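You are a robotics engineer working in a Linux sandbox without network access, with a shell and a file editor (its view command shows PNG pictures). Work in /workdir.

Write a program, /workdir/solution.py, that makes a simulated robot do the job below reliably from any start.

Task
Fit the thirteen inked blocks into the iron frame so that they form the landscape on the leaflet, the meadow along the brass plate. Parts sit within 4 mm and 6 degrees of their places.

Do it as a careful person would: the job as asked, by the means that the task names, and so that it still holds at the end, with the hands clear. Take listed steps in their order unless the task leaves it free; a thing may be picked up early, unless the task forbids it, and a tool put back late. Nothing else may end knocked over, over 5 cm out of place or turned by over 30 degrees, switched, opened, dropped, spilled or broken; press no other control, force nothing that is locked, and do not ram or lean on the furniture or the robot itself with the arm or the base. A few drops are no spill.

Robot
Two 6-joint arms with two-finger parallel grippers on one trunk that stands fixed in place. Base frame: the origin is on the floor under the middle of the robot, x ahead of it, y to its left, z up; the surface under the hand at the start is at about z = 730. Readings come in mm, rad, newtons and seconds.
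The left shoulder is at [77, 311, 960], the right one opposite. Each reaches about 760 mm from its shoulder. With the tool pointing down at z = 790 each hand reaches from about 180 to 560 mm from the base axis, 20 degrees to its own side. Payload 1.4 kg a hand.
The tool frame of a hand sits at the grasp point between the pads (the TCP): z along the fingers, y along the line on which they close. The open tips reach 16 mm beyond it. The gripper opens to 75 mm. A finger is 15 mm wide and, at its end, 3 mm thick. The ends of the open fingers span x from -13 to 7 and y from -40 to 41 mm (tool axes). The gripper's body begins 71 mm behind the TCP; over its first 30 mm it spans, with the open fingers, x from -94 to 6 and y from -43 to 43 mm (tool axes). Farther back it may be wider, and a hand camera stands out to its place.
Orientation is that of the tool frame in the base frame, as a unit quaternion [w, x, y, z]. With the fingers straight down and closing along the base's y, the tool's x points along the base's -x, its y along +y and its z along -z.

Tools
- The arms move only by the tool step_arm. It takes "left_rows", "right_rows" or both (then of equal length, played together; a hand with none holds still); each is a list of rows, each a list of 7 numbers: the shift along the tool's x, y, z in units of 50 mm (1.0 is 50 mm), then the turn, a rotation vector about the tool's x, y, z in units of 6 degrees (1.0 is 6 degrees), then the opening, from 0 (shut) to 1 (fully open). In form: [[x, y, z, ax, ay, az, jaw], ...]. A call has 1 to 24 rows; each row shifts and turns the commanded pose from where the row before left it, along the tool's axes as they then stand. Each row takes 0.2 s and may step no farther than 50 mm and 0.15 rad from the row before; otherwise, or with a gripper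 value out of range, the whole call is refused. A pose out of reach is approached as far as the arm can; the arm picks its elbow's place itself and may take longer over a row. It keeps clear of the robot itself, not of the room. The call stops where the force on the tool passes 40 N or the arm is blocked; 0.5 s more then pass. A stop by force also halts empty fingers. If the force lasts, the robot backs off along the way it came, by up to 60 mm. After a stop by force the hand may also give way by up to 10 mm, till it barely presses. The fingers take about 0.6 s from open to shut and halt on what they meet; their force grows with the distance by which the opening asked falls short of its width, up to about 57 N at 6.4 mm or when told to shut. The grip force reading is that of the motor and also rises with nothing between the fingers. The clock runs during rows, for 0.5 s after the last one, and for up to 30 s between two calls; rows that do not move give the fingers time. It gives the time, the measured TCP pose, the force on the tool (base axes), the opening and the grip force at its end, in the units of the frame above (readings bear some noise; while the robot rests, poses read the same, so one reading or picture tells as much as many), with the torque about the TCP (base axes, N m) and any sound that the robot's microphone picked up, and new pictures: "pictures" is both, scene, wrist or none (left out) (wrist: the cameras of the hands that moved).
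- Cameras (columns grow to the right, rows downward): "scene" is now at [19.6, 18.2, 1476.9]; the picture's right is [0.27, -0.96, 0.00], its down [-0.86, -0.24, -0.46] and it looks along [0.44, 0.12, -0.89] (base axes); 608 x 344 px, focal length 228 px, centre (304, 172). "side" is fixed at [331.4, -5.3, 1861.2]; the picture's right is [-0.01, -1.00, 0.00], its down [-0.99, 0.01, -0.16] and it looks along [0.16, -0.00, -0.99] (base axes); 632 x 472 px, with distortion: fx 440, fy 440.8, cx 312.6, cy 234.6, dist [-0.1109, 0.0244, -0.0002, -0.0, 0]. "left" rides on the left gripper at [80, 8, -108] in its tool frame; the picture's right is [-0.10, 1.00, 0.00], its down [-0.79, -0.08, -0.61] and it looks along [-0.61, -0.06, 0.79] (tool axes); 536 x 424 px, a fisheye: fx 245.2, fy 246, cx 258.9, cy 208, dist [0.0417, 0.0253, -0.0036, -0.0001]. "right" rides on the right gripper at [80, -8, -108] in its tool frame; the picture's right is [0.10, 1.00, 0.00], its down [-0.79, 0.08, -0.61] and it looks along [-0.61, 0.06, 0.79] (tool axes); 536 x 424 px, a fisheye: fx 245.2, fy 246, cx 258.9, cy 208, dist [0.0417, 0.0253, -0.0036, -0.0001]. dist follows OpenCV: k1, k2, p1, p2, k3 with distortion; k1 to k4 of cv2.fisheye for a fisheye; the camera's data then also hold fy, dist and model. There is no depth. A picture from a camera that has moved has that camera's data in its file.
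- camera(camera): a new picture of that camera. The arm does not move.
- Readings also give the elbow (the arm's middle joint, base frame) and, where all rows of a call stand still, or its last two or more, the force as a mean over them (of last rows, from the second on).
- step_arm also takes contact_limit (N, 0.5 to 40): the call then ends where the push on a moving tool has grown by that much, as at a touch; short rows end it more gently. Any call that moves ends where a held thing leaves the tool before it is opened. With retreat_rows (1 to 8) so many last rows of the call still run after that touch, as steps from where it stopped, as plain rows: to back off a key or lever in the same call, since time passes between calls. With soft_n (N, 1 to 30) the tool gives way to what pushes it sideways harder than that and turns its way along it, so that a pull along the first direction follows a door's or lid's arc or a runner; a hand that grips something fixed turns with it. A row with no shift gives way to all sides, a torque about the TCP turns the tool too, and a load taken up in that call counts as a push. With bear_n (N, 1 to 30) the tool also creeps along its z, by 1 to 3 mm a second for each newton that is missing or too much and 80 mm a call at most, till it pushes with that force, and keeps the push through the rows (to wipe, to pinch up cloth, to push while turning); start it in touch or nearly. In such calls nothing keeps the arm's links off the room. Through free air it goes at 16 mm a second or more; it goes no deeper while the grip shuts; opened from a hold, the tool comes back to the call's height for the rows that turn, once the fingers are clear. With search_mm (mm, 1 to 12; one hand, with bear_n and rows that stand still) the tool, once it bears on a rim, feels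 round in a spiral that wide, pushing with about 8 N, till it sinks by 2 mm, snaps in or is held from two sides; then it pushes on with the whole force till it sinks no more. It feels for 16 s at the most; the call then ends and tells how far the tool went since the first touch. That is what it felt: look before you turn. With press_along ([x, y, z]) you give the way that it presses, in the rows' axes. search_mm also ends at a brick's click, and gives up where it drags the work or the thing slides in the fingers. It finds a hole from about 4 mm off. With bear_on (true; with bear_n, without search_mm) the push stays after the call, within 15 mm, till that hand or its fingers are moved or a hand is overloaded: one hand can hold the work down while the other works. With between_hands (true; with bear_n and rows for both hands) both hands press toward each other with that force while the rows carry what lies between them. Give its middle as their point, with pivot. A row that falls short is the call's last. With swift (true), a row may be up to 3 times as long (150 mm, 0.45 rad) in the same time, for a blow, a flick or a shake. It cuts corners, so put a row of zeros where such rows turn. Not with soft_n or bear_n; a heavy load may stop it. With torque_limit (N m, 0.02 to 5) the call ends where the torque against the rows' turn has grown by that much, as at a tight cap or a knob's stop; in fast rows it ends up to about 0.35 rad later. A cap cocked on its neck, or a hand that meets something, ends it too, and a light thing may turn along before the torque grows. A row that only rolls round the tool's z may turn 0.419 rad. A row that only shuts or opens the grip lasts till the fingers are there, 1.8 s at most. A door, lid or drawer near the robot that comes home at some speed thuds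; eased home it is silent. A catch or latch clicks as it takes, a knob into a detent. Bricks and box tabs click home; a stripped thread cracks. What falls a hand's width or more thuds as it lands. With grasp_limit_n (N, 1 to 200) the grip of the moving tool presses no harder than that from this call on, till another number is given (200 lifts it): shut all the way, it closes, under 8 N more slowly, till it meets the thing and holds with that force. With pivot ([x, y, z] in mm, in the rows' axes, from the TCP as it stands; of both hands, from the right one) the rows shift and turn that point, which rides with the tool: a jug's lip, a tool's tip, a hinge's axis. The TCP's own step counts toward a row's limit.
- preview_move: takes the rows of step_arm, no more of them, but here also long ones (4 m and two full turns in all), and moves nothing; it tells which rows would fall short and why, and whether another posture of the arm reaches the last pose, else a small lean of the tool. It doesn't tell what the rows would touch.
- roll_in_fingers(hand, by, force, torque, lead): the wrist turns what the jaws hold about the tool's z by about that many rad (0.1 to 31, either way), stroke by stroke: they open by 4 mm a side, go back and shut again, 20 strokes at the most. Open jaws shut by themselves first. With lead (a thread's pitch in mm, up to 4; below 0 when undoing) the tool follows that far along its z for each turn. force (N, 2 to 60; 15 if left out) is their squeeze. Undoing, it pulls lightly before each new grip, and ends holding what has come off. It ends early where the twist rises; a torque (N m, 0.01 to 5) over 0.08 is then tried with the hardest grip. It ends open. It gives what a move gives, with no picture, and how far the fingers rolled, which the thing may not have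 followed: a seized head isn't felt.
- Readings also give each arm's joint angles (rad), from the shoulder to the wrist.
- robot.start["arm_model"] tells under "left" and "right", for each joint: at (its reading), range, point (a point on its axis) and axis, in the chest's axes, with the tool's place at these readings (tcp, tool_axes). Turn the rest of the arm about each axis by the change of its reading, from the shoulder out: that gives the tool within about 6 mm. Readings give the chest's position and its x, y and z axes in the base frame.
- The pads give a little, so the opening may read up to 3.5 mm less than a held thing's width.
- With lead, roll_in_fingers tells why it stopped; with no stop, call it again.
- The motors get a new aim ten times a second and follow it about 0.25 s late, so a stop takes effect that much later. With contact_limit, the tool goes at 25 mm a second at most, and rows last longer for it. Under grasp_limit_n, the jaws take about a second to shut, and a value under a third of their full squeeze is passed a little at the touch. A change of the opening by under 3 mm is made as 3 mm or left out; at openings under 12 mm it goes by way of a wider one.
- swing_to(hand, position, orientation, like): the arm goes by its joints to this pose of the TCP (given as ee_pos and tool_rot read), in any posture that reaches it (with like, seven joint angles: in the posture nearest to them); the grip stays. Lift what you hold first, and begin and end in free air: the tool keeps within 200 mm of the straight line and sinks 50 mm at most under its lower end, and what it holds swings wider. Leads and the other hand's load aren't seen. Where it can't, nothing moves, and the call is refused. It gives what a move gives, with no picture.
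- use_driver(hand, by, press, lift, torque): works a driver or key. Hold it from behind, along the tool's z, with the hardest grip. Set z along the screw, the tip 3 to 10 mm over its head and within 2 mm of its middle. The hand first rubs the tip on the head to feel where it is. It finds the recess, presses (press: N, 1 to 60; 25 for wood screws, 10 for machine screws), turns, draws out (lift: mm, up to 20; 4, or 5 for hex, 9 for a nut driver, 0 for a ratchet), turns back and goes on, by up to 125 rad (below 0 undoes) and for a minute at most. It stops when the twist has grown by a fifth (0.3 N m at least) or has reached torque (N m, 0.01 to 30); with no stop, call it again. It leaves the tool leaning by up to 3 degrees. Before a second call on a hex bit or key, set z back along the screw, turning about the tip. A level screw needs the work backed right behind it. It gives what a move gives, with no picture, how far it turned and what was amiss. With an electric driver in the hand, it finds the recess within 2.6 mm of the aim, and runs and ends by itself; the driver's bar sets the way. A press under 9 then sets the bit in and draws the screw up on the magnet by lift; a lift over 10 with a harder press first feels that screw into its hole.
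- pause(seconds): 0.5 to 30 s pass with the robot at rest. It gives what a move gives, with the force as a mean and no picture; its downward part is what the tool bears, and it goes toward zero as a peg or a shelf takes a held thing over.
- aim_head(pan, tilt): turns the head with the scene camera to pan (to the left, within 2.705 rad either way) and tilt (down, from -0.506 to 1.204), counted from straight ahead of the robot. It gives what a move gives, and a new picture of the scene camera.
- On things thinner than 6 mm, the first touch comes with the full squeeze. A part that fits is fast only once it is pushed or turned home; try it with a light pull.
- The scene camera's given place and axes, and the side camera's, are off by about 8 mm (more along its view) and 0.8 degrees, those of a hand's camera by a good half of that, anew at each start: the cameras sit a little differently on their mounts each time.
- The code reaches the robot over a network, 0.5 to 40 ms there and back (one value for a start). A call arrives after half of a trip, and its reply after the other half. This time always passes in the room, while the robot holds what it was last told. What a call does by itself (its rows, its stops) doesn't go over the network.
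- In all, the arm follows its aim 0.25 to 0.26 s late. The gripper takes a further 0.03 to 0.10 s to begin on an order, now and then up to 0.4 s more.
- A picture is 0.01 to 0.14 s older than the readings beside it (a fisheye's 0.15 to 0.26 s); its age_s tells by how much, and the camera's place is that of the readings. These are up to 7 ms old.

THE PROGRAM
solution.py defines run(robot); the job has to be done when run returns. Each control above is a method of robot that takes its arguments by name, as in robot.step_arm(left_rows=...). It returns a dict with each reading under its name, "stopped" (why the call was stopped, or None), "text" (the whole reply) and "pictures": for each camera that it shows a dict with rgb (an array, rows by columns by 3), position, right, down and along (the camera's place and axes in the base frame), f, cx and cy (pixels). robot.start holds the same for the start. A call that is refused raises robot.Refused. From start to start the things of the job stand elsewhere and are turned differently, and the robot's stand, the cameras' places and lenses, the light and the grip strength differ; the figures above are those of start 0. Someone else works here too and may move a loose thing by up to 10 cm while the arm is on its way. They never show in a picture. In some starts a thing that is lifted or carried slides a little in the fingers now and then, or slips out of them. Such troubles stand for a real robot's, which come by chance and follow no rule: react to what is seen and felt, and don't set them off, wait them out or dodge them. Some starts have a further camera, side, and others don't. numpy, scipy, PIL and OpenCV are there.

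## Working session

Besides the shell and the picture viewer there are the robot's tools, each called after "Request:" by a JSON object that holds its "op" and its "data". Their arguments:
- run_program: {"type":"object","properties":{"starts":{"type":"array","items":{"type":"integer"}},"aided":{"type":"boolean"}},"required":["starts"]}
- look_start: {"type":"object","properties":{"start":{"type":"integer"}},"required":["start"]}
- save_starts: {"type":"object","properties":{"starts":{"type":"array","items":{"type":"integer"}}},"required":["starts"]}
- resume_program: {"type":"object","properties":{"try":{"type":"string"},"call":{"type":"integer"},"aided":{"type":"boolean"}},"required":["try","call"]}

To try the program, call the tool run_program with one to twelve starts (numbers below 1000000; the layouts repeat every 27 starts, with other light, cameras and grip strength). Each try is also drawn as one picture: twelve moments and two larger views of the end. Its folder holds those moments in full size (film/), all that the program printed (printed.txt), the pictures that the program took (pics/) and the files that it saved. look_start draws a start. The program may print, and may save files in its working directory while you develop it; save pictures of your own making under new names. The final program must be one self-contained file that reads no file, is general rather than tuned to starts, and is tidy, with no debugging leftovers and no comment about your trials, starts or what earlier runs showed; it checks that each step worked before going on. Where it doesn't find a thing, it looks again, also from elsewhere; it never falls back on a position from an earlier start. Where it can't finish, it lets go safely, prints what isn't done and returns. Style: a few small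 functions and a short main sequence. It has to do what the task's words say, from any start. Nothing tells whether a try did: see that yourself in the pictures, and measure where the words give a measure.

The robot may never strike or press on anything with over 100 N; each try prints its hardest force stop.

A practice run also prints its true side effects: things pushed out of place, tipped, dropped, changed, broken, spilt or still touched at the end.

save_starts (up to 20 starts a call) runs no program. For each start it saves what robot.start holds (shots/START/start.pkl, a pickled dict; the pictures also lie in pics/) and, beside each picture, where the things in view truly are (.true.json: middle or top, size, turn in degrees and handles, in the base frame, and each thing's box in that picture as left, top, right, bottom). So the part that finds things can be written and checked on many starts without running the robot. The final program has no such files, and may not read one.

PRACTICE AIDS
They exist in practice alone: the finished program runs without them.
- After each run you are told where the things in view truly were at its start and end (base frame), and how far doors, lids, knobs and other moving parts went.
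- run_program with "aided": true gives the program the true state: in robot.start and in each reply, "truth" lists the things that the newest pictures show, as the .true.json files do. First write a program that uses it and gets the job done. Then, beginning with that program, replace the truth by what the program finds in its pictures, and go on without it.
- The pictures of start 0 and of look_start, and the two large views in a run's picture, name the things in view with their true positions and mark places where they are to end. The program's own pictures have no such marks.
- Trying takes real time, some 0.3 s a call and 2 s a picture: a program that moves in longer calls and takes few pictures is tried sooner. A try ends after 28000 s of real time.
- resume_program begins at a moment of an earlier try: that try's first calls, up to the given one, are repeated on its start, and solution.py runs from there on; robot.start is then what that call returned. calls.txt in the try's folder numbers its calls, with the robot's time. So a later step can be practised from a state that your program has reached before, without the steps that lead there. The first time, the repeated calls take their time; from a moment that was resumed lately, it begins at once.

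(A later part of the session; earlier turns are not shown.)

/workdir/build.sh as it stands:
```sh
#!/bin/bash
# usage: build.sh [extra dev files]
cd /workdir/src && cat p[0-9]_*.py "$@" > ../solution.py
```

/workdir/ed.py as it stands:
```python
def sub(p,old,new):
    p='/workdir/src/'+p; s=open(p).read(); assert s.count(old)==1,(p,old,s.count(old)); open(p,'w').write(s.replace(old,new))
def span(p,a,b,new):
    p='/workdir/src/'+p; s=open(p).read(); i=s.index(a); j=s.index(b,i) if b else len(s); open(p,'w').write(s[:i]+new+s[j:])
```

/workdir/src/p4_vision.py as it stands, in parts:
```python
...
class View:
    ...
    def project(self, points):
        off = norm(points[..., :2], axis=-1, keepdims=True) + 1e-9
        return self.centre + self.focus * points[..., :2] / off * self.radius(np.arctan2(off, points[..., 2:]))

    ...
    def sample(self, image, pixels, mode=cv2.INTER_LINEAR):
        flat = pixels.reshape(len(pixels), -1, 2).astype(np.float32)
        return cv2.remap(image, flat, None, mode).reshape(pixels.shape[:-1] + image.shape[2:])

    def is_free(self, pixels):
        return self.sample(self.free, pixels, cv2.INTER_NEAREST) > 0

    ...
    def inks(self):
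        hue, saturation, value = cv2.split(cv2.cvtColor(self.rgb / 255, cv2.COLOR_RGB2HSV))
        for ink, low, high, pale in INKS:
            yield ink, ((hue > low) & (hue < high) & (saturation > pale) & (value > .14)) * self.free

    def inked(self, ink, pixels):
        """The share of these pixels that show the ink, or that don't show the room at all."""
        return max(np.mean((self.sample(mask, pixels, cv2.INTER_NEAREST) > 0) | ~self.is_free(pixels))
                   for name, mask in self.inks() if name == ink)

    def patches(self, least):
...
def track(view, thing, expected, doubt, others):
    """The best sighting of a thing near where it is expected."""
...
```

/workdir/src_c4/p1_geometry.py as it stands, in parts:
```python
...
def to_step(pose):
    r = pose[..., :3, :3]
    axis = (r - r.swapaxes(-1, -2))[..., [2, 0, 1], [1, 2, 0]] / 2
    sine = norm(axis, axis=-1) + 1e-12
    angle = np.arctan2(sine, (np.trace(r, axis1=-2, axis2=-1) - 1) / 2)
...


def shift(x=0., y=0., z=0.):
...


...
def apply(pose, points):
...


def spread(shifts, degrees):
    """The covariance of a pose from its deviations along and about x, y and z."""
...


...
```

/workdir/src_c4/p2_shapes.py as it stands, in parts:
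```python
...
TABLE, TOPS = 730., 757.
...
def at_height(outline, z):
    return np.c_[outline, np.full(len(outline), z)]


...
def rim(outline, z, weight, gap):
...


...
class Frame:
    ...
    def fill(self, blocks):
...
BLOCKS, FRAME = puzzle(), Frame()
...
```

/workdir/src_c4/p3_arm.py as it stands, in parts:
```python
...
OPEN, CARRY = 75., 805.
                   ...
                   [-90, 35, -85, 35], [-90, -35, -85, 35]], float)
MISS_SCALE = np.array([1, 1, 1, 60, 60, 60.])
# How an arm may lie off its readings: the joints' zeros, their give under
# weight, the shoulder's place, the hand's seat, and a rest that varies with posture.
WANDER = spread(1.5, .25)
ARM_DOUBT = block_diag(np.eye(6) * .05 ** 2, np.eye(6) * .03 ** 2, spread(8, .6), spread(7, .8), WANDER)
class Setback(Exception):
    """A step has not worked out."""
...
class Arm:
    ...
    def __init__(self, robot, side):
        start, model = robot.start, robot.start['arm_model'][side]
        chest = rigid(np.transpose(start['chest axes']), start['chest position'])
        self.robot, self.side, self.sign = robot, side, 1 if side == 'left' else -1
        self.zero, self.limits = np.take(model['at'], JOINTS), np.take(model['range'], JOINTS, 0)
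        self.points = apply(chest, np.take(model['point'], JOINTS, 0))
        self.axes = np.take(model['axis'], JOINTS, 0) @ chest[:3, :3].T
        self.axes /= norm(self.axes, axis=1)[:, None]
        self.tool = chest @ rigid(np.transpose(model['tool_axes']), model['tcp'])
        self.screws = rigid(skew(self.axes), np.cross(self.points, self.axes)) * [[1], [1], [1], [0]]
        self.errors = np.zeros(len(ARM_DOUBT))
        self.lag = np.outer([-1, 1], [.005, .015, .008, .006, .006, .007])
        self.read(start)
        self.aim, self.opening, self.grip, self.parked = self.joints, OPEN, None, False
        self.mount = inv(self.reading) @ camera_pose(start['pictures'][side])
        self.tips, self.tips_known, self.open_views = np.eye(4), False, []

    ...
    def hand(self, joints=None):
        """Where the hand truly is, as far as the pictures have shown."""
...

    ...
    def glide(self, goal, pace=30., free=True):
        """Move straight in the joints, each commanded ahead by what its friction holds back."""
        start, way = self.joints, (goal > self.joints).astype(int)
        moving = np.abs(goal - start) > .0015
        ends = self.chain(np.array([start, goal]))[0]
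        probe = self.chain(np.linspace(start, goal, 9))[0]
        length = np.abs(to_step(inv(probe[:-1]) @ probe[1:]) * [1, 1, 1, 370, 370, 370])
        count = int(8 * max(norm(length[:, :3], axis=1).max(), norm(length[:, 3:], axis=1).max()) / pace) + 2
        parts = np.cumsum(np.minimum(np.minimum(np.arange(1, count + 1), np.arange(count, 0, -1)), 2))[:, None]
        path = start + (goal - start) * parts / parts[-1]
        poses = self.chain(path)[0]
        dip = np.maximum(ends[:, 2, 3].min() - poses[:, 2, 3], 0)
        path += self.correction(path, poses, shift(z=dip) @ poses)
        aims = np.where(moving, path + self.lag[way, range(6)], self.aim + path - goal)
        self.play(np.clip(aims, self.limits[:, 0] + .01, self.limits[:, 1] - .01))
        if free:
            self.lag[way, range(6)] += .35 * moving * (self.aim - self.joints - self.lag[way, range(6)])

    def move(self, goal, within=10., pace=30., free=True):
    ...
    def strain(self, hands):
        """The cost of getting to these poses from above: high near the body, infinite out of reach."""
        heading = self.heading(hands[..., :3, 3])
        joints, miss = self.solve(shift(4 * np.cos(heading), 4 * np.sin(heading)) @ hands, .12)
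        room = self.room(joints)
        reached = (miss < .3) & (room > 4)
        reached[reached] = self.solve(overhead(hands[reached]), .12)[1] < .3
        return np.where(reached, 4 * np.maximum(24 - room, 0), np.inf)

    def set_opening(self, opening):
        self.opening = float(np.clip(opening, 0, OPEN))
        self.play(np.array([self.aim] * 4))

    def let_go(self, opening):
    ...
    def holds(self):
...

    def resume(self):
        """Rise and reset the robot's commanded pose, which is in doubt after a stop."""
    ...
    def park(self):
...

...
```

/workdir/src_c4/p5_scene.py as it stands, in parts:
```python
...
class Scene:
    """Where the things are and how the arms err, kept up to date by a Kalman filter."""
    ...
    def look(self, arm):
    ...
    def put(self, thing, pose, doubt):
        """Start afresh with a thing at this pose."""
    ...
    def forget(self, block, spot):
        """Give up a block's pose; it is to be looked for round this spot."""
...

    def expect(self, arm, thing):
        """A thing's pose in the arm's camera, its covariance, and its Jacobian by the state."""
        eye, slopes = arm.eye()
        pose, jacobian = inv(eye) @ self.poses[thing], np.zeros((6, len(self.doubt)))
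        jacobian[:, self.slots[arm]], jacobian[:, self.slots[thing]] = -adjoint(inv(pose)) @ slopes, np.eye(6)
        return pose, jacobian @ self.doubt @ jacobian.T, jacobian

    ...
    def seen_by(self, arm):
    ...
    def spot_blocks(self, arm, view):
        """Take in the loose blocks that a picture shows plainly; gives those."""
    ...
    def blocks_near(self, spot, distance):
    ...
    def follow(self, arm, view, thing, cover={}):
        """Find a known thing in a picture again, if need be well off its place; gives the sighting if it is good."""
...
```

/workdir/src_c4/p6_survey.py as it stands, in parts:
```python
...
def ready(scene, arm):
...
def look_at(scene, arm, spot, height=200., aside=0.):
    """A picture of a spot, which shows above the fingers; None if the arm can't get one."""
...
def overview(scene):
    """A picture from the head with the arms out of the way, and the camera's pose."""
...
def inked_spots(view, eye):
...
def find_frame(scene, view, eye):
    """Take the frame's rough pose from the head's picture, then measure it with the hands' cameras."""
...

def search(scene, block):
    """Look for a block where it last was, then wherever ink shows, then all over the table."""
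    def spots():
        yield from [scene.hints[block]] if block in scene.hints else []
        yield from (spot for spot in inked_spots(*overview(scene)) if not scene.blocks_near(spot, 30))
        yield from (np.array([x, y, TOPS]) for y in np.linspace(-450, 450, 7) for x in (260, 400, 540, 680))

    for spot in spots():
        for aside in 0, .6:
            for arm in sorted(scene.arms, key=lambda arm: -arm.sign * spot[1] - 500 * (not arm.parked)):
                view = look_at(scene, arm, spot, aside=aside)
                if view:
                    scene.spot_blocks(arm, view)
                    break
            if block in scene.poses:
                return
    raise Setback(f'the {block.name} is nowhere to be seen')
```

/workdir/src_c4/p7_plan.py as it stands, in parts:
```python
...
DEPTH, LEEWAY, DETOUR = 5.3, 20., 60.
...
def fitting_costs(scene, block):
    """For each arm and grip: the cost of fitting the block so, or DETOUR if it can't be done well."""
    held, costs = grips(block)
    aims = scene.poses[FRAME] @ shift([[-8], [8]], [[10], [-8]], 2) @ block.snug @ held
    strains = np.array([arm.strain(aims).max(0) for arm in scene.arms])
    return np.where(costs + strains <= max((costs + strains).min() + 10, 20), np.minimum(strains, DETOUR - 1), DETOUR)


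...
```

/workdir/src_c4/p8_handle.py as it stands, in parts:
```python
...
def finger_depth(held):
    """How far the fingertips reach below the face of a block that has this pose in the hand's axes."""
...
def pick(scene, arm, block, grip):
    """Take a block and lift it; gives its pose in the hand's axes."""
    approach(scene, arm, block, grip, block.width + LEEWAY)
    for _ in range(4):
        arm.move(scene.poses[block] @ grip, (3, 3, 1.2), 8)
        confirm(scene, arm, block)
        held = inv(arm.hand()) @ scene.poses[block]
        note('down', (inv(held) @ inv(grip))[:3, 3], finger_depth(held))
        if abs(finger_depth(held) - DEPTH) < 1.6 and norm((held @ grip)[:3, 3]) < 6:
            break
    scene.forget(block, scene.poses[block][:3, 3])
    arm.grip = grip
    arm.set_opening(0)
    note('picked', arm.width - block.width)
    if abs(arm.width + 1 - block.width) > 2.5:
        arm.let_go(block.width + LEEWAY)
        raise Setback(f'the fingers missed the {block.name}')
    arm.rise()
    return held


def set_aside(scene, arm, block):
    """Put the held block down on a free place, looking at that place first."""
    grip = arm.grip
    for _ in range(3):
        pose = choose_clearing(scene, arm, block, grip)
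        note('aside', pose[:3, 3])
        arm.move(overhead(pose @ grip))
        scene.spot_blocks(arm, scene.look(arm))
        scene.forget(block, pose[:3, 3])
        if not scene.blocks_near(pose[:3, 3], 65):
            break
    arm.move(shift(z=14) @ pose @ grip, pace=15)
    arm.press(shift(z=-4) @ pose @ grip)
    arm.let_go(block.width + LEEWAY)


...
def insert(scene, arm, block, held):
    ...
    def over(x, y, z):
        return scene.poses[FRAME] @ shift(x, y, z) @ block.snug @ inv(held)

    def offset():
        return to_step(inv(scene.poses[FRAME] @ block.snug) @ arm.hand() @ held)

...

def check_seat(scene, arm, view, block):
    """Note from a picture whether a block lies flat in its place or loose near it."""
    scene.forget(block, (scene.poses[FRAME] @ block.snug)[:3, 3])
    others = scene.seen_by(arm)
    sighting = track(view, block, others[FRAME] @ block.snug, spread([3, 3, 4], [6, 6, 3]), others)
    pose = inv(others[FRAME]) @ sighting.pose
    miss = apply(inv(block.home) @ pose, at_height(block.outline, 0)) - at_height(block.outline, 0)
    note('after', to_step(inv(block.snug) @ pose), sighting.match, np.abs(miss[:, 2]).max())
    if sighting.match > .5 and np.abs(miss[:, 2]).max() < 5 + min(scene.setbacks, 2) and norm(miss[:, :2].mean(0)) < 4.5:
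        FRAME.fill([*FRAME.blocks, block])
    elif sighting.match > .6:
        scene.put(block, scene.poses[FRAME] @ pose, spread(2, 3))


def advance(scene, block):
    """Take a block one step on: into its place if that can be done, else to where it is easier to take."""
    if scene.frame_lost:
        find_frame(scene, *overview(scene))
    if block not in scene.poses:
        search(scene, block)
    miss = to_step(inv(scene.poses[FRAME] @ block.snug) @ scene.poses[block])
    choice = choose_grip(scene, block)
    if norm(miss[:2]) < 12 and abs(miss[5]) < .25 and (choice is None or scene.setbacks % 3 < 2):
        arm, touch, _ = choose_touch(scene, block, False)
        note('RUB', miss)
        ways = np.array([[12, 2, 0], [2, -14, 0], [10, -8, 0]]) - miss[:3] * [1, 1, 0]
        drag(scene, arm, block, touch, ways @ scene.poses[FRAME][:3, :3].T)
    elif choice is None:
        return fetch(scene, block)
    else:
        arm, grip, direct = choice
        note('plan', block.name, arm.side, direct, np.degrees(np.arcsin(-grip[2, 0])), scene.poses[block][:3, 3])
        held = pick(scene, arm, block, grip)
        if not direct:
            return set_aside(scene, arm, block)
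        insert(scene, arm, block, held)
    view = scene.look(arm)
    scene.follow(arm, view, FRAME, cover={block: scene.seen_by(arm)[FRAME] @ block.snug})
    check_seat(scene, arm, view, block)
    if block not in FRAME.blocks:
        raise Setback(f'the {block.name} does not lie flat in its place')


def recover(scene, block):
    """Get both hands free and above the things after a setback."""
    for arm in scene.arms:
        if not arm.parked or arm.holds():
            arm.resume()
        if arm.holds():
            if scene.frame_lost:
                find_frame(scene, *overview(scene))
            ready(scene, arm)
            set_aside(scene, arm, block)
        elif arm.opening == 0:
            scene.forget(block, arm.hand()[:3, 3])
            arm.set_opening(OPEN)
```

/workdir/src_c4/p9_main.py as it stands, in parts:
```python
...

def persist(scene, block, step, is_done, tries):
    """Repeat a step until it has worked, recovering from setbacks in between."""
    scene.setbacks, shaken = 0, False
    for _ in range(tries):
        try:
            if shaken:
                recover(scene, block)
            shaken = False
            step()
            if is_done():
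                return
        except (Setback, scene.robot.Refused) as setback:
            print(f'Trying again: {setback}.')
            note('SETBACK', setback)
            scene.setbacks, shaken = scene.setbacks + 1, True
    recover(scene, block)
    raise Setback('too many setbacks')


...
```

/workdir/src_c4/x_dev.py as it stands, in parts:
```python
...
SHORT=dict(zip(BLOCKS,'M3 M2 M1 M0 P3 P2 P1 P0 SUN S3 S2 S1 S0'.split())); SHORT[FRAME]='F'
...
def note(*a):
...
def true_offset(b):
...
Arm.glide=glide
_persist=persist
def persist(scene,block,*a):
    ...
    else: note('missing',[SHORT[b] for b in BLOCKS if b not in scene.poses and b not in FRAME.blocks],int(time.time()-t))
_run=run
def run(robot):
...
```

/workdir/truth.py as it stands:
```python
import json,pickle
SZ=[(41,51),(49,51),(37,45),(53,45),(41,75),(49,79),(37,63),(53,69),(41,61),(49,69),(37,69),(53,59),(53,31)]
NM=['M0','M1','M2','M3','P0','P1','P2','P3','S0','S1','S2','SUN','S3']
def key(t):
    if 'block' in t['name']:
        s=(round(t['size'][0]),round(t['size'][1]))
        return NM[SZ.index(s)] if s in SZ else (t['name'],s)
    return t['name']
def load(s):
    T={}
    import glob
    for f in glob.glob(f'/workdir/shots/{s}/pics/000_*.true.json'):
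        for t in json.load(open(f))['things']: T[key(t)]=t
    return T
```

```bash
cd /workdir && python - <<'E'
from ed import *
# lag
sub('p3_arm.py','''MISS_SCALE = np.array([1, 1, 1, 60, 60, 60.])
''','''MISS_SCALE = np.array([1, 1, 1, 60, 60, 60.])
# What friction usually holds each joint back by, going down and going up.
LAG = np.outer([-1, 1], [.005, .015, .008, .006, .006, .007])
''')
sub('p3_arm.py','''        self.errors = np.zeros(len(ARM_DOUBT))
        self.lag = np.outer([-1, 1], [.005, .015, .008, .006, .006, .007])
''','''        self.errors, self.lag = np.zeros(len(ARM_DOUBT)), LAG.copy()
''')
sub('p3_arm.py','''        if free:
            self.lag[way, range(6)] += .35 * moving * (self.aim - self.joints - self.lag[way, range(6)])
''','''        surprise = self.aim - self.joints - self.lag[way, range(6)]
        if free and np.abs(surprise * moving).max() < .04:
            self.lag[way, range(6)] += .35 * moving * surprise
            self.lag = np.clip(self.lag, LAG - .013, LAG + .013)
''')
sub('p3_arm.py','''        """The cost of getting to these poses from above: high near the body, infinite out of reach."""''',
'''        """The cost of getting to these poses from above: high near the body or stretched, infinite out of reach."""''')
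sub('p3_arm.py','''        return np.where(reached, 4 * np.maximum(24 - room, 0), np.inf)''',
'''        return np.where(reached, 4 * np.maximum(24 - room, 0) + 100 * np.maximum(.6 - joints[..., 2], 0), np.inf)''')
sub('p3_arm.py','self.aim, self.opening, self.grip, self.parked = self.joints, OPEN, None, False','self.aim, self.opening, self.load, self.parked = self.joints, OPEN, None, False')
# handling
sub('p8_handle.py','''            break
    scene.forget(block, scene.poses[block][:3, 3])
    arm.grip = grip
''','''            break
    if abs(finger_depth(held) - DEPTH) > 3.5:
        raise Setback(f'the fingers do not get round the {block.name}')
    scene.forget(block, scene.poses[block][:3, 3])
    arm.load = block, grip
''')
sub('p8_handle.py','''def set_aside(scene, arm, block):
    """Put the held block down on a free place, looking at that place first."""
    grip = arm.grip
''','''def set_aside(scene, arm):
    """Put the held block down on a free place, looking at that place first."""
    block, grip = arm.load
''')
sub('p8_handle.py','return set_aside(scene, arm, block)','return set_aside(scene, arm)')
span('p8_handle.py','def check_seat','def advance','')
sub('p8_handle.py','''    if block not in scene.poses:
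        search(scene, block)
''','''    if block not in scene.poses:
        return search(scene, block)
''')
sub('p8_handle.py','''    view = scene.look(arm)
    scene.follow(arm, view, FRAME, cover={block: scene.seen_by(arm)[FRAME] @ block.snug})
    check_seat(scene, arm, view, block)
''','''    scene.forget(block, scene.seat(block)[:3, 3])
    check_seat(scene, arm, scene.look(arm), block)
''')
sub('p8_handle.py','miss = to_step(inv(scene.poses[FRAME] @ block.snug) @ scene.poses[block])','miss = to_step(inv(scene.seat(block)) @ scene.poses[block])')
sub('p8_handle.py','return to_step(inv(scene.poses[FRAME] @ block.snug) @ arm.hand() @ held)','return to_step(inv(scene.seat(block)) @ arm.hand() @ held)')
sub('p8_handle.py','return scene.poses[FRAME] @ shift(x, y, z) @ block.snug @ inv(held)','return scene.seat(block) @ shift(x, y, z) @ inv(held)')
span('p8_handle.py','def recover',None,'''def recover(scene):
    """Get both hands free and above the things after a setback."""
    for arm in scene.arms:
        if not arm.parked or arm.holds():
            arm.resume()
        if arm.holds():
            if scene.frame_lost:
                find_frame(scene, *overview(scene))
            ready(scene, arm)
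            set_aside(scene, arm)
        elif arm.opening == 0:
            if arm.load:
                scene.forget(arm.load[0], arm.hand()[:3, 3])
            arm.set_opening(OPEN)
''')
sub('p3_arm.py','''        self.opening = float(np.clip(opening, 0, OPEN))
''','''        self.opening = float(np.clip(opening, 0, OPEN))
        self.load = None if opening else self.load
''')
sub('p7_plan.py','aims = scene.poses[FRAME] @ shift([[-8], [8]], [[10], [-8]], 2) @ block.snug @ held','aims = scene.seat(block) @ shift([[-8], [8]], [[10], [-8]], 2) @ held')
sub('p5_scene.py','''    def expect(self''','''    def seat(self, block):
        return self.poses[FRAME] @ block.snug

    def expect(self''')
sub('p4_vision.py','''    def inked(self, ink, pixels):
        """The share of these pixels that show the ink, or that don't show the room at all."""
        return max(np.mean((self.sample(mask, pixels, cv2.INTER_NEAREST) > 0) | ~self.is_free(pixels))
                   for name, mask in self.inks() if name == ink)
''','''    def shows_ink(self, block, pose):
        """Whether the face of a block in this pose has its ink, as far as it is in sight."""
        pixels = self.project(apply(pose, rim(block.outline * .7, 0, 1, 3)[:, :3]))
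        return any(np.mean((self.sample(mask, pixels, cv2.INTER_NEAREST) > 0) | ~self.is_free(pixels)) > .25
                   for ink, mask in self.inks() if ink == block.ink)
''')
span('p6_survey.py','def search',None,'''def check_seat(scene, arm, view, block):
    """Note from a picture whether a block lies flat in its place or loose near it."""
    scene.follow(arm, view, FRAME, cover={block: scene.seen_by(arm)[FRAME] @ block.snug})
    others = scene.seen_by(arm)
    sighting = track(view, block, others[FRAME] @ block.snug, spread([3, 3, 4], [6, 6, 3]), others)
    pose, corners = inv(others[FRAME]) @ sighting.pose, at_height(block.outline, 0)
    miss = apply(inv(block.snug) @ pose, corners) - corners
    note('after', to_step(inv(block.snug) @ pose), sighting.match, np.abs(miss[:, 2]).max())
    if sighting.match > .5 and view.shows_ink(block, sighting.pose):
        if np.abs(miss[:, 2]).max() < 7 and norm(miss[:, :2].mean(0)) < 3.5 + min(scene.setbacks, 2):
            FRAME.fill([*FRAME.blocks, block])
        elif sighting.match > .6:
            scene.put(block, scene.poses[FRAME] @ pose, spread(2, 3))


def search(scene, block):
    """Look for a block where it last was, in its place, wherever ink shows, then all over the table."""
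    def spots():
        yield from [scene.hints[block], seat] if block in scene.hints else []
        yield from (spot for spot in inked_spots(*overview(scene)) if not scene.blocks_near(spot, 30))
        yield from (np.array([x, y, TOPS]) for y in np.linspace(-450, 450, 7) for x in (260, 400, 540, 680))

    seat = scene.seat(block)[:3, 3]
    for spot in spots():
        for aside in 0, .6:
            for arm in sorted(scene.arms, key=lambda arm: -arm.sign * spot[1] - 500 * (not arm.parked)):
                view = look_at(scene, arm, spot, aside=aside)
                if view:
                    scene.spot_blocks(arm, view)
                    if block not in scene.poses and norm(spot - seat) < 30:
                        check_seat(scene, arm, view, block)
                    break
            if block in scene.poses or block in FRAME.blocks:
                return
    raise Setback(f'the {block.name} is nowhere to be seen')
''')
span('p9_main.py','def persist',None,'''def persist(scene, step, is_done=lambda: True, setbacks=3):
    """Repeat a step until it has worked, recovering from setbacks in between."""
    scene.setbacks, shaken = 0, False
    for _ in range(3 * setbacks):
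        try:
            if shaken:
                recover(scene)
            shaken = False
            step()
            if is_done():
                return
        except (Setback, scene.robot.Refused) as setback:
            print(f'Setback: {setback}.')
            note('SETBACK', setback)
            scene.setbacks, shaken = scene.setbacks + 1, True
            if scene.setbacks == setbacks:
                break
    raise Setback('too many tries')


def inspect(scene):
    """Look at the whole landscape, and strike from it the blocks that aren't there."""
    if scene.frame_lost:
        find_frame(scene, *overview(scene))
    for arm in sorted(scene.arms, key=lambda arm: arm.parked):
        view = look_at(scene, arm, scene.poses[FRAME][:3, 3], 190)
        if view and scene.follow(arm, view, FRAME):
            for block in BLOCKS:
                if not view.shows_ink(block, scene.seen_by(arm)[FRAME] @ block.snug):
                    scene.forget(block, scene.seat(block)[:3, 3])
            return
    scene.frame_lost = True
    raise Setback('the frame is not where it was')


def withdraw(scene):
    recover(scene)
    for arm in scene.arms:
        arm.park()


def run(robot):
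    scene = Scene(robot)
    with suppress(Setback):
        persist(scene, lambda: survey(scene))
        for _ in range(3):
            for block in BLOCKS:
                if block not in FRAME.blocks:
                    persist(scene, lambda: advance(scene, block), lambda: block in FRAME.blocks, 10)
            persist(scene, lambda: inspect(scene))
            if len(FRAME.blocks) == len(BLOCKS):
                break
    with suppress(Setback):
        persist(scene, lambda: withdraw(scene))
    missing = [block.name for block in BLOCKS if block not in FRAME.blocks]
    print('Not fitted: ' + ', '.join(missing) + '.' if missing else 'All thirteen blocks lie in the frame.')
''')
span('x_dev.py','_persist=persist','_run=run','''_advance=advance
def advance(scene,block):
    if STATE.get('block') is not block: STATE['block']=block; STATE['t']=time.time()
    _advance(scene,block)
    if block in FRAME.blocks: note('DONE',SHORT[block],scene.setbacks,true_offset(block),int(time.time()-STATE['t']))
_survey=survey
def survey(scene):
    _survey(scene); note('missing',[SHORT[b] for b in BLOCKS if b not in scene.poses])
''')
E
./build.sh; cat c2.py; 
```

```text
from dev import *
off=np.array([float(sys.argv[1]),0,0])
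for s in map(int,sys.argv[2:]):
    st=pickle.load(open(f'shots/{s}/start.pkl','rb')); W=true_poses(list(truth.load(s).values())); S=Scene(Fake(st)); S.poses={k:shift(*off)@p for k,p in W.items()}; FRAME.fill([])
    S.clearings=[p[:3,3] for b,p in S.poses.items() if b is not FRAME]; out=[]; t=time.time()
    for b in BLOCKS:
        o=SHORT[b]
        for k in range(6):
            c=choose_grip(S,b)
            if c is None:
                hook = min(norm(S.poses[b][:2, 3] - arm.points[0, :2]) for arm in S.arms) > 500
                try: arm,g,yaw=choose_touch(S,b,hook)
                except Setback as e: o+=' FAIL'; k=9; break
                w=choose_way(S,arm,b,g,yaw + np.pi + np.radians(np.arange(-30, 31, 15) if hook else np.arange(0, 360, 15)))
                o+=' %s%s%d%s(%d,%d)'%('HOOK' if hook else 'DRAG',arm.side[0],round(np.degrees(np.arccos(-g[2,2]))),'R'*int(abs(g[2,1])>.1),*w[:2]); S.poses[b]=shift(*w)@S.poses[b]; continue
            arm,g,d=c; o+=' %s%d'%(arm.side[0],round(np.degrees(np.arcsin(-g[2,0]))))
            if d: break
            S.poses[b]=choose_clearing(S,arm,b,g); o+='>'
        del S.poses[b]; FRAME.fill([*FRAME.blocks,b])
        if k>1 or 'DRAG' in o or 'HOOK' in o or '-' in o: out.append(o)
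    print(s,int(time.time()-t),' | '.join(out),flush=True)
```

```bash
cd /workdir && (python c2.py 0 0 1 2 3 4 5 6 7 8 9 10 11 12 13 > /tmp/c2a.txt & python c2.py 0 14 15 16 17 18 19 20 21 22 23 24 25 26 > /tmp/c2b.txt; wait); cat /tmp/c2a.txt /tmp/c2b.txt; ./build.sh x_dev.py
```

```text
0 29 M1 HOOKr30(-58,-12) r0 | S1 HOOKr45(-116,26) r0> l0 | S0 HOOKl50(-123,66) l0
1 25 S0 HOOKl30(-78,14) l0
2 25 M0 r-5> l0
3 28 P2 HOOKl40(-118,17) l0 | S1 HOOKr50R(-139,-13) HOOKr20(-36,16) r0> l0
4 23 
5 29 P2 HOOKl35(-75,26) l0 | P1 l-5> l0 | S1 HOOKr45(-139,10) r0
6 21 
7 25 S3 HOOKr50R(-130,-50) r20> l35
8 32 P3 HOOKl35(-94,-33) l0> r0 | S3 HOOKr35(-49,-33) r15 | S1 HOOKr45(-134,39) r0
9 22 
10 24 S0 l-10> l15
11 28 M3 l-20> l0 | P1 l-5> l0 | S3 HOOKl40R(-66,-44) r30
12 25 S0 HOOKl35R(-95,102) l10
13 25 S1 HOOKr40(-116,26) r0> l10 | S0 HOOKl35(-96,27) l5
14 25 S3 HOOKr40R(-110,-85) r15
15 25 
16 27 S1 HOOKr30R(-138,21) r0 | S0 HOOKr40R(-113,-82) r0
17 25 S0 HOOKr35(-64,-47) r0
18 25 P1 l-5 | S1 HOOKr45R(-138,-18) r0> l0
19 25 S3 r-10> r35 | S1 HOOKr50R(-139,-7) r15> l25
20 26 P2 HOOKl30(-73,30) l0 | S3 HOOKl45R(-53,84) l25
21 21 
22 24 M0 DRAGr25(57,105) l0 | SUN l-10 | S0 HOOKl35R(-115,79) l15
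23 25 
24 24 S1 HOOKr35(-79,-8) r20
25 26 SUN l-5
26 25 
```

Request:
{"op": "run_program", "data": {"starts": [55,57,59,62,65,68], "aided": true}}

```text
start 55: the program ran to its end; ended at 688 s after 507 calls; force stops 0; side effects: none; picture: runs/017_start55/film.png
truly, at the start (base frame, mm): iron frame middle [379.0, -3.0, 746.0], turned 86.0 degrees; meadow block middle [422.0, -391.0, 747.0], turned 119.0 degrees; mountain block middle [400.0, -207.0, 749.0], turned 128.0 degrees; sky block middle [629.0, 199.0, 749.0], turned 8.0 degrees; meadow block middle [528.0, -256.0, 749.0], turned 6.0 degrees; mountain block middle [422.0, 168.0, 749.0], turned -92.0 degrees; sky block middle [649.0, -325.0, 749.0], turned 153.0 degrees; meadow block middle [309.0, -308.0, 741.0], turned -154.0 degrees; mountain block middle [539.0, 357.0, 749.0], turned 20.0 degrees; sky block middle [528.0, -344.0, 749.0], turned -89.0 degrees; meadow block middle [422.0, 344.0, 749.0], turned -178.0 degrees; mountain block middle [528.0, 256.0, 749.0], turned -95.0 degrees; sun block middle [422.0, 256.0, 749.0], turned -85.0 degrees; sky block middle [558.0, 87.0, 749.0], turned 94.0 degrees; gray project board middle [540.0, 0.0, 734.0], turned -90.0 degrees; yellow t-shirt middle [531.0, 497.0, 763.0], its own corners (two of the hem, then the upper outer ends) [[578.0, 480.0, 731.0], [513.0, 485.0, 731.0], [446.0, 480.0, 731.0], [595.0, 535.0, 731.0]], the middle of its top edge [488.0, 494.0, 770.0], 18% lying open
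truly, at the end (base frame, mm): iron frame middle [379.0, -2.0, 746.0], turned 86.0 degrees; meadow block middle [423.0, -75.0, 754.0], turned 85.0 degrees; mountain block middle [372.0, -71.0, 754.0], turned 85.0 degrees; sky block middle [331.0, -70.0, 754.0], turned 86.0 degrees; meadow block middle [427.0, -30.0, 754.0], turned 85.0 degrees; mountain block middle [378.0, -26.0, 754.0], turned 85.0 degrees; sky block middle [339.0, -23.0, 754.0], turned 86.0 degrees; meadow block middle [433.0, 14.0, 754.0], turned 86.0 degrees; mountain block middle [389.0, 17.0, 754.0], turned 86.0 degrees; sky block middle [342.0, 21.0, 754.0], turned 86.0 degrees; meadow block middle [437.0, 59.0, 754.0], turned 86.0 degrees; mountain block middle [396.0, 62.0, 754.0], turned 86.0 degrees; sun block middle [365.0, 64.0, 754.0], turned 86.0 degrees; sky block middle [328.0, 67.0, 754.0], turned 86.0 degrees; yellow t-shirt middle [531.0, 497.0, 763.0], its own corners (two of the hem, then the upper outer ends) [[578.0, 480.0, 731.0], [513.0, 485.0, 731.0], [446.0, 480.0, 731.0], [595.0, 535.0, 731.0]], the middle of its top edge [488.0, 494.0, 770.0], 18% lying open
All thirteen blocks lie in the frame.
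real 783 143

start 57: the program ran to its end; ended at 754 s after 544 calls; force stops 0; side effects: none; picture: runs/017_start57/film.png
truly, at the start (base frame, mm): iron frame middle [428.0, 98.0, 746.0], turned -8.0 degrees; meadow block middle [381.0, -203.0, 741.0], turned -92.0 degrees; mountain block middle [413.0, -60.0, 747.0], turned -78.0 degrees; sky block middle [618.0, 33.0, 749.0], turned 52.0 degrees; meadow block middle [646.0, -130.0, 749.0], turned 153.0 degrees; mountain block middle [371.0, 282.0, 741.0], turned -14.0 degrees; sky block middle [726.0, -243.0, 749.0], turned 3.0 degrees; meadow block middle [466.0, -216.0, 749.0], turned -164.0 degrees; mountain block middle [675.0, 379.0, 749.0], turned 33.0 degrees; sky block middle [579.0, -286.0, 748.0], turned -107.0 degrees; meadow block middle [472.0, 444.0, 749.0], turned -178.0 degrees; mountain block middle [578.0, 356.0, 749.0], turned -95.0 degrees; sun block middle [464.0, 327.0, 749.0], turned -69.0 degrees; sky block middle [601.0, 171.0, 749.0], turned -128.0 degrees; yellow t-shirt middle [581.0, 597.0, 763.0], its own corners (two of the hem, then the upper outer ends) [[628.0, 580.0, 731.0], [563.0, 585.0, 731.0], [496.0, 580.0, 731.0], [645.0, 635.0, 731.0]], the middle of its top edge [538.0, 594.0, 770.0], 18% lying open; gray project board middle [590.0, 100.0, 734.0], turned -90.0 degrees
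truly, at the end (base frame, mm): iron frame middle [429.0, 97.0, 746.0], turned -8.0 degrees; meadow block middle [353.0, 58.0, 754.0], turned -8.0 degrees; mountain block middle [359.0, 109.0, 754.0], turned -8.0 degrees; sky block middle [364.0, 149.0, 754.0], turned -8.0 degrees; meadow block middle [398.0, 51.0, 754.0], turned -8.0 degrees; mountain block middle [404.0, 101.0, 754.0], turned -8.0 degrees; sky block middle [411.0, 138.0, 754.0], turned -8.0 degrees; meadow block middle [441.0, 42.0, 754.0], turned -8.0 degrees; mountain block middle [447.0, 86.0, 754.0], turned -8.0 degrees; sky block middle [454.0, 132.0, 754.0], turned -8.0 degrees; meadow block middle [486.0, 35.0, 754.0], turned -8.0 degrees; mountain block middle [492.0, 76.0, 754.0], turned -8.0 degrees; sun block middle [496.0, 106.0, 754.0], turned -8.0 degrees; sky block middle [502.0, 144.0, 754.0], turned -8.0 degrees; yellow t-shirt middle [581.0, 597.0, 763.0], its own corners (two of the hem, then the upper outer ends) [[628.0, 580.0, 731.0], [563.0, 585.0, 731.0], [496.0, 580.0, 731.0], [645.0, 635.0, 731.0]], the middle of its top edge [538.0, 594.0, 770.0], 18% lying open
All thirteen blocks lie in the frame.
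real 848 148

start 59: the program ran to its end; ended at 821 s after 567 calls; force stops 0; side effects: none; picture: runs/017_start59/film.png
truly, at the start (base frame, mm): iron frame middle [392.0, 19.0, 746.0], turned 70.0 degrees; meadow block middle [278.0, -323.0, 741.0], turned -119.0 degrees; mountain block middle [317.0, -173.0, 741.0], turned 16.0 degrees; sky block middle [610.0, 119.0, 749.0], turned -70.0 degrees; meadow block middle [663.0, -242.0, 749.0], turned -65.0 degrees; mountain block middle [271.0, 239.0, 741.0], turned -91.0 degrees; sky block middle [682.0, -345.0, 749.0], turned -36.0 degrees; meadow block middle [422.0, -256.0, 749.0], turned -4.0 degrees; mountain block middle [643.0, 255.0, 749.0], turned -15.0 degrees; sky block middle [530.0, -264.0, 749.0], turned -141.0 degrees; meadow block middle [422.0, 344.0, 749.0], turned -178.0 degrees; mountain block middle [546.0, 320.0, 749.0], turned -126.0 degrees; sun block middle [422.0, 256.0, 749.0], turned -85.0 degrees; sky block middle [626.0, -57.0, 749.0], turned -69.0 degrees; gray project board middle [540.0, 0.0, 734.0], turned -90.0 degrees
truly, at the end (base frame, mm): iron frame middle [393.0, 19.0, 746.0], turned 70.0 degrees; meadow block middle [415.0, -63.0, 754.0], turned 70.0 degrees; mountain block middle [367.0, -45.0, 754.0], turned 70.0 degrees; sky block middle [328.0, -31.0, 754.0], turned 71.0 degrees; meadow block middle [431.0, -20.0, 754.0], turned 70.0 degrees; mountain block middle [385.0, -3.0, 754.0], turned 70.0 degrees; sky block middle [349.0, 11.0, 754.0], turned 70.0 degrees; meadow block middle [449.0, 20.0, 754.0], turned 70.0 degrees; mountain block middle [407.0, 36.0, 754.0], turned 70.0 degrees; sky block middle [364.0, 52.0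, 754.0], turned 70.0 degrees; meadow block middle [465.0, 63.0, 754.0], turned 70.0 degrees; mountain block middle [426.0, 77.0, 754.0], turned 70.0 degrees; sun block middle [397.0, 88.0, 754.0], turned 70.0 degrees; sky block middle [362.0, 101.0, 754.0], turned 70.0 degrees; yellow t-shirt middle [531.0, 497.0, 763.0], its own corners (two of the hem, then the upper outer ends) [[578.0, 480.0, 731.0], [513.0, 485.0, 731.0], [446.0, 480.0, 731.0], [595.0, 535.0, 731.0]], the middle of its top edge [488.0, 494.0, 770.0], 18% lying open
All thirteen blocks lie in the frame.
real 899 157

start 62: the program ran to its end; ended at 912 s after 639 calls; force stops 0; side effects: none; picture: runs/017_start62/film.png
truly, at the start (base frame, mm): iron frame middle [413.0, -87.0, 746.0], turned 3.0 degrees; meadow block middle [440.0, -454.0, 749.0], turned 174.0 degrees; mountain block middle [449.0, -269.0, 749.0], turned -78.0 degrees; sky block middle [627.0, 96.0, 749.0], turned 24.0 degrees; meadow block middle [549.0, -408.0, 749.0], turned 98.0 degrees; mountain block middle [326.0, 73.0, 741.0], turned 140.0 degrees; sky block middle [670.0, -464.0, 749.0], turned 175.0 degrees; meadow block middle [323.0, -395.0, 741.0], turned -80.0 degrees; mountain block middle [528.0, 244.0, 749.0], turned -95.0 degrees; sky block middle [651.0, -345.0, 749.0], turned -33.0 degrees; meadow block middle [312.0, 186.0, 741.0], turned 113.0 degrees; mountain block middle [636.0, 197.0, 749.0], turned -14.0 degrees; sun block middle [422.0, 156.0, 749.0], turned -85.0 degrees; sky block middle [615.0, -120.0, 749.0], turned 1.0 degrees; yellow t-shirt middle [531.0, 397.0, 763.0], its own corners (two of the hem, then the upper outer ends) [[578.0, 380.0, 731.0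], [513.0, 385.0, 731.0], [446.0, 380.0, 731.0], [595.0, 435.0, 731.0]], the middle of its top edge [488.0, 394.0, 770.0], 18% lying open; gray project board middle [540.0, -100.0, 734.0], turned -90.0 degrees
truly, at the end (base frame, mm): iron frame middle [414.0, -88.0, 746.0], turned 3.0 degrees; meadow block middle [347.0, -141.0, 754.0], turned 3.0 degrees; mountain block middle [344.0, -90.0, 754.0], turned 3.0 degrees; sky block middle [342.0, -49.0, 754.0], turned 3.0 degrees; meadow block middle [393.0, -138.0, 754.0], turned 3.0 degrees; mountain block middle [390.0, -89.0, 754.0], turned 3.0 degrees; sky block middle [388.0, -51.0, 754.0], turned 3.0 degrees; meadow block middle [437.0, -139.0, 754.0], turned 3.0 degrees; mountain block middle [434.0, -95.0, 754.0], turned 3.0 degrees; sky block middle [432.0, -48.0, 754.0], turned 3.0 degrees; meadow block middle [482.0, -137.0, 754.0], turned 3.0 degrees; mountain block middle [480.0, -95.0, 754.0], turned 3.0 degrees; sun block middle [478.0, -65.0, 754.0], turned 3.0 degrees; sky block middle [476.0, -27.0, 754.0], turned 3.0 degrees; yellow t-shirt middle [531.0, 397.0, 763.0], its own corners (two of the hem, then the upper outer ends) [[578.0, 380.0, 731.0], [513.0, 385.0, 731.0], [446.0, 380.0, 731.0], [595.0, 435.0, 731.0]], the middle of its top edge [488.0, 394.0, 770.0], 18% lying open
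Setback: the sky block 4 has moved.
Setback: the sky block 4 is not where it was.
Setback: the right arm stopped: stopped in row 10 (right hand): the held thing left the tool; the commanded pose is now the measured one.
All thirteen blocks lie in the frame.
real 1049 172

start 65: the program ran to its end; ended at 918 s after 673 calls; force stops 0; side effects: none; picture: runs/017_start65/film.png
truly, at the start (base frame, mm): iron frame middle [472.0, 100.0, 746.0], turned -90.0 degrees; meadow block middle [371.0, -284.0, 748.0], turned -33.0 degrees; mountain block middle [422.0, -68.0, 749.0], turned -94.0 degrees; sky block middle [650.0, 182.0, 749.0], turned 33.0 degrees; meadow block middle [648.0, -266.0, 749.0], turned 79.0 degrees; mountain block middle [254.0, 214.0, 741.0], turned 118.0 degrees; sky block middle [546.0, -158.0, 749.0], turned 133.0 degrees; meadow block middle [426.0, -197.0, 749.0], turned 51.0 degrees; mountain block middle [639.0, 377.0, 749.0], turned -74.0 degrees; sky block middle [565.0, -268.0, 749.0], turned -178.0 degrees; meadow block middle [204.0, 359.0, 741.0], turned -62.0 degrees; mountain block middle [528.0, 356.0, 749.0], turned -95.0 degrees; sun block middle [422.0, 356.0, 749.0], turned -85.0 degrees; sky block middle [654.0, 26.0, 749.0], turned -72.0 degrees; gray project board middle [540.0, 100.0, 734.0], turned -90.0 degrees
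truly, at the end (base frame, mm): iron frame middle [472.0, 99.0, 746.0], turned -90.0 degrees; meadow block middle [422.0, 168.0, 754.0], turned -90.0 degrees; mountain block middle [473.0, 168.0, 754.0], turned -90.0 degrees; sky block middle [516.0, 170.0, 754.0], turned -90.0 degrees; meadow block middle [422.0, 122.0, 754.0], turned -90.0 degrees; mountain block middle [472.0, 123.0, 754.0], turned -90.0 degrees; sky block middle [510.0, 122.0, 754.0], turned -90.0 degrees; meadow block middle [419.0, 79.0, 754.0], turned -90.0 degrees; mountain block middle [464.0, 79.0, 754.0], turned -90.0 degrees; sky block middle [510.0, 79.0, 754.0], turned -90.0 degrees; meadow block middle [419.0, 34.0, 754.0], turned -90.0 degrees; mountain block middle [461.0, 34.0, 754.0], turned -90.0 degrees; sun block middle [491.0, 34.0, 754.0], turned -90.0 degrees; sky block middle [529.0, 34.0, 754.0], turned -90.0 degrees; yellow t-shirt middle [531.0, 597.0, 763.0], its own corners (two of the hem, then the upper outer ends) [[578.0, 580.0, 731.0], [513.0, 585.0, 731.0], [446.0, 580.0, 731.0], [595.0, 635.0, 731.0]], the middle of its top edge [488.0, 594.0, 770.0], 18% lying open
Setback: the meadow block 1 sits badly in the fingers.
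Setback: the fingers do not get round the mountain block 3.
All thirteen blocks lie in the frame.
real 1010 182

start 68: the program ran to its end; ended at 862 s after 638 calls; force stops 0; side effects: none; picture: runs/017_start68/film.png
truly, at the start (base frame, mm): iron frame middle [472.0, 0.0, 746.0], turned -90.0 degrees; meadow block middle [302.0, -222.0, 741.0], turned -123.0 degrees; mountain block middle [422.0, -168.0, 749.0], turned -94.0 degrees; sky block middle [564.0, 162.0, 749.0], turned 19.0 degrees; meadow block middle [540.0, -268.0, 749.0], turned 119.0 degrees; mountain block middle [266.0, 145.0, 741.0], turned -153.0 degrees; sky block middle [639.0, -312.0, 749.0], turned -112.0 degrees; meadow block middle [218.0, -255.0, 741.0], turned 19.0 degrees; mountain block middle [528.0, 344.0, 749.0], turned -95.0 degrees; sky block middle [545.0, -372.0, 749.0], turned 103.0 degrees; meadow block middle [422.0, 344.0, 749.0], turned -178.0 degrees; mountain block middle [528.0, 256.0, 749.0], turned -95.0 degrees; sun block middle [422.0, 256.0, 749.0], turned -85.0 degrees; sky block middle [646.0, -53.0, 749.0], turned -162.0 degrees; gray project board middle [540.0, 0.0, 734.0], turned -90.0 degrees
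truly, at the end (base frame, mm): iron frame middle [472.0, -1.0, 746.0], turned -90.0 degrees; meadow block middle [422.0, 68.0, 754.0], turned -90.0 degrees; mountain block middle [474.0, 68.0, 754.0], turned -90.0 degrees; sky block middle [514.0, 68.0, 754.0], turned -90.0 degrees; meadow block middle [422.0, 23.0, 754.0], turned -90.0 degrees; mountain block middle [471.0, 23.0, 754.0], turned -90.0 degrees; sky block middle [510.0, 22.0, 754.0], turned -90.0 degrees; meadow block middle [419.0, -21.0, 754.0], turned -90.0 degrees; mountain block middle [464.0, -21.0, 754.0], turned -90.0 degrees; sky block middle [510.0, -21.0, 754.0], turned -90.0 degrees; meadow block middle [419.0, -66.0, 754.0], turned -90.0 degrees; mountain block middle [461.0, -66.0, 754.0], turned -90.0 degrees; sun block middle [491.0, -66.0, 754.0], turned -90.0 degrees; sky block middle [528.0, -66.0, 754.0], turned -90.0 degrees; yellow t-shirt middle [531.0, 497.0, 763.0], its own corners (two of the hem, then the upper outer ends) [[578.0, 480.0, 731.0], [513.0, 485.0, 731.0], [446.0, 480.0, 731.0], [595.0, 535.0, 731.0]], the middle of its top edge [488.0, 494.0, 770.0], 18% lying open
Setback: the right arm stopped: out of reach.
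Setback: the right arm stopped: out of reach.
Setback: the right arm stopped: out of reach.
Setback: the right arm stopped: out of reach.
Setback: the mountain block 1 sits badly in the fingers.
Setback: the sun block 4 is not where it was.
All thirteen blocks lie in the frame.
real 961 171
```

```bash
cd /workdir; ls runs/017_start68 runs/017_start68/film; tail -3 runs/017_start68/calls.txt | cut -c1-200; for s in 62 65 68; do echo == $s; grep -B6 -A3 -E 'SETBACK' runs/017_start$s/notes.txt | cut -c1-200; done
```

```text
runs/017_start68:
calls.txt
film
film.png
gl.pkl
log.pkl
notes.txt
pics
printed.txt
solution.py

runs/017_start68/film:
00_0s.png
01_35s.png
02_61s.png
03_103s.png
04_149s.png
05_210s.png
06_272s.png
07_376s.png
08_522s.png
09_687s.png
10_763s.png
11_862s.png
636 856.0 s swing_to
637 860.9 s step_arm
638 861.6 s swing_to
== 62
seen [-0.   0.2  5.1  3.7  0.8  0.7]
    track 112 F 0.76 0.84 [-0.5  1.5  1.6 -0.1 -0.  -0.1] TRUE [-0.5  2.4  0.3  0.   1. ]
    track 112 SUN 0.96 1.00 [-0.8  1.2  1.7  1.  -0.6  0.5]
after [-0.8  1.2  1.7  1.  -0.6  0.5] 0.96 2.28
DONE SUN 0 [-0.5  2.4  0.3  0.   1. ] 65
DRAG sky block 4 right True 35.55 [ 609.6 -113.5  755. ] [-39.9  -3.1   0. ]
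SETBACK the sky block 4 has moved
DRAG sky block 4 right True 46.94 [ 667.7 -334.6  749.5] [-139.9    6.3    0. ]
SETBACK the sky block 4 is not where it was
DRAG sky block 4 right True 35.72 [ 609.9 -112.   754.3] [-39.9  -3.2   0. ]
plan sky block 4 right False 35.00 [ 571.2 -118.6  758.3]
down [-0.5 -2.1 -0.6] 5.91
--
    track 144 S1 0.93 1.00 [-2.   1.8  0.4 -0.3  0.5  0. ]
plan sky block 2 right True -0.00 [ 540.2 -430.4  758.6]
down [ 2.3 -0.8 -3.7] 8.95
down [-0.   0.1  0.1] 5.20
picked -1.20
REPLY ['stopped in row 10 (right hand): the held thing left the tool; the commanded pose is now the measured one']
SETBACK the right arm stopped: stopped in row 10 (right hand): the held thing left the tool; the commanded pose is now the measured one
plan sky block 2 right True -0.00 [ 538.3 -348.3  758.6]
down [ 0.7 -0.4 -0.1] 5.38
picked -1.00
== 65
picked -0.80
    track 67 M0 0.97 0.51 [ 1.   0.9  5.5  0.1 -0.9  0.2]
    track 67 F 0.81 0.65 [-2.7  1.6  0.1  0.3  0.1  0.1] TRUE [-4.4  6.6 45.3  0.   0. ]
    track 68 M0 0.98 0.51 [ 0.1 -0.2  0.3 -0.2 -0.1 -0.1]
    track 68 F 0.82 0.62 [-1.   0.4 -2.1  0.1  0.5  0. ] TRUE [-8.4  4.6 28.3  0.   0. ]
near [-6.9  4.5 29.3 -0.5 -0.2 -0.1] 11.09
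SETBACK the meadow block 1 sits badly in the fingers
aside [ 295.  140.  752.]
plan meadow block 1 left True -0.00 [ 292.9  140.5  755.4]
down [-1.4 -0.3 -0.4] 5.70
--
DONE P3 0 [ 0.5  1.2  0.3  0.   1. ] 28
plan mountain block 3 left True 20.00 [ 632.9  370.6  757.5]
down [-1.1 -1.4 -4.3] 9.60
down [-1.5 -3.7 -6.1] 11.26
down [-1.   2.3  7.6] -2.15
down [-0.6 -5.7 -6.4] 11.55
SETBACK the fingers do not get round the mountain block 3
plan mountain block 3 left False 25.00 [ 636.6  368.5  755. ]
down [ 2.8  1.4  0.7] 4.67
picked -1.20
== 68
    track 27 F 0.95 0.84 [ 1.3  3.   3.9  0.6 -0.5 -0.1] TRUE [ 0.4  0.6  0.3  0.   0. ]
    track 27 M3 0.96 1.00 [-0.5 -0.6  1.5  1.  -1.6 -0. ]
after [-0.5 -0.6  1.5  1.  -1.6 -0. ] 0.96 2.38
DONE M3 0 [ 0.4  0.6  0.3  0.   0. ] 52
plan meadow block 3 right False -0.00 [ 215.1 -250.9  757.8]
REPLY ["right hand out of reach, approached as far as the arm can: row 6 (row 6: the arm would meet the robot's body; short by 3.0 mm and 0.0 rad)"]
SETBACK the right arm stopped: out of reach
plan meadow block 3 right False -0.00 [ 215.9 -249.8  754.7]
REPLY ["right hand out of reach, approached as far as the arm can: row 6 (row 6: the arm would meet the robot's body; short by 4.0 mm and 0.0 rad)"]
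SETBACK the right arm stopped: out of reach
plan meadow block 3 right False -0.00 [ 216.7 -250.   753.8]
REPLY ["right hand out of reach, approached as far as the arm can: row 6 (row 6: the arm would meet the robot's body; short by 4.0 mm and 0.0 rad)"]
SETBACK the right arm stopped: out of reach
plan meadow block 3 right False -0.00 [ 217.  -249.7  753.4]
REPLY ["right hand out of reach, approached as far as the arm can: row 5 (row 5: the arm would meet the robot's body; short by 5.0 mm and 0.0 rad)"]
SETBACK the right arm stopped: out of reach
plan meadow block 3 right False -5.00 [ 217.2 -249.4  753. ]
down [-0.8 -0.1 -0. ] 5.41
picked -1.20
--
picked -1.00
    track 95 P0 0.83 0.58 [ 2.   1.4  4.2 -1.4 -0.8 -0.2]
    track 95 F 0.83 0.85 [-1.8  2.3  0.1 -0.   0.1  0.7] TRUE [-3.5  4.2 48.3  1.  -1. ]
    track 96 P0 0.93 0.58 [ 0.  -0.3  0.6  0.  -0.2  0. ]
    track 96 F 0.81 0.86 [ 2.9 -0.7  1.8  0.3 -0.2 -0.5] TRUE [-7.3  7.2 29.3  1.   1. ]
near [-7.7  5.5 29.6  0.1 -0.1  0.6] 11.28
SETBACK the mountain block 1 sits badly in the fingers
aside [ 295.  210.  752.]
plan mountain block 1 left True -0.00 [ 293.5  211.6  757.2]
down [-0.1 -0.3 -0.8] 6.07
--
down [-0.7 -0.4 -0.2] 5.50
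picked -1.10
aside [ 295.   70.  752.]
plan sun block 4 right True 10.00 [ 293.3   72.3  760.8]
    track 111 SUN 0.17 1.00 [ 1.1 -2.1  1.9  0.4  0.6  0.1]
    track 111 SUN 0.49 1.00 [-0.  20.9 17.4  2.3 -1.6  0. ]
SETBACK the sun block 4 is not where it was
plan sun block 4 right True 15.00 [ 311.6  128.   753.9]
    track 113 SUN 0.96 1.00 [-0.9  2.6  0.3 -0.1 -1.  -0.4]
down [ 0.2  0.6 -0.3] 5.61
```

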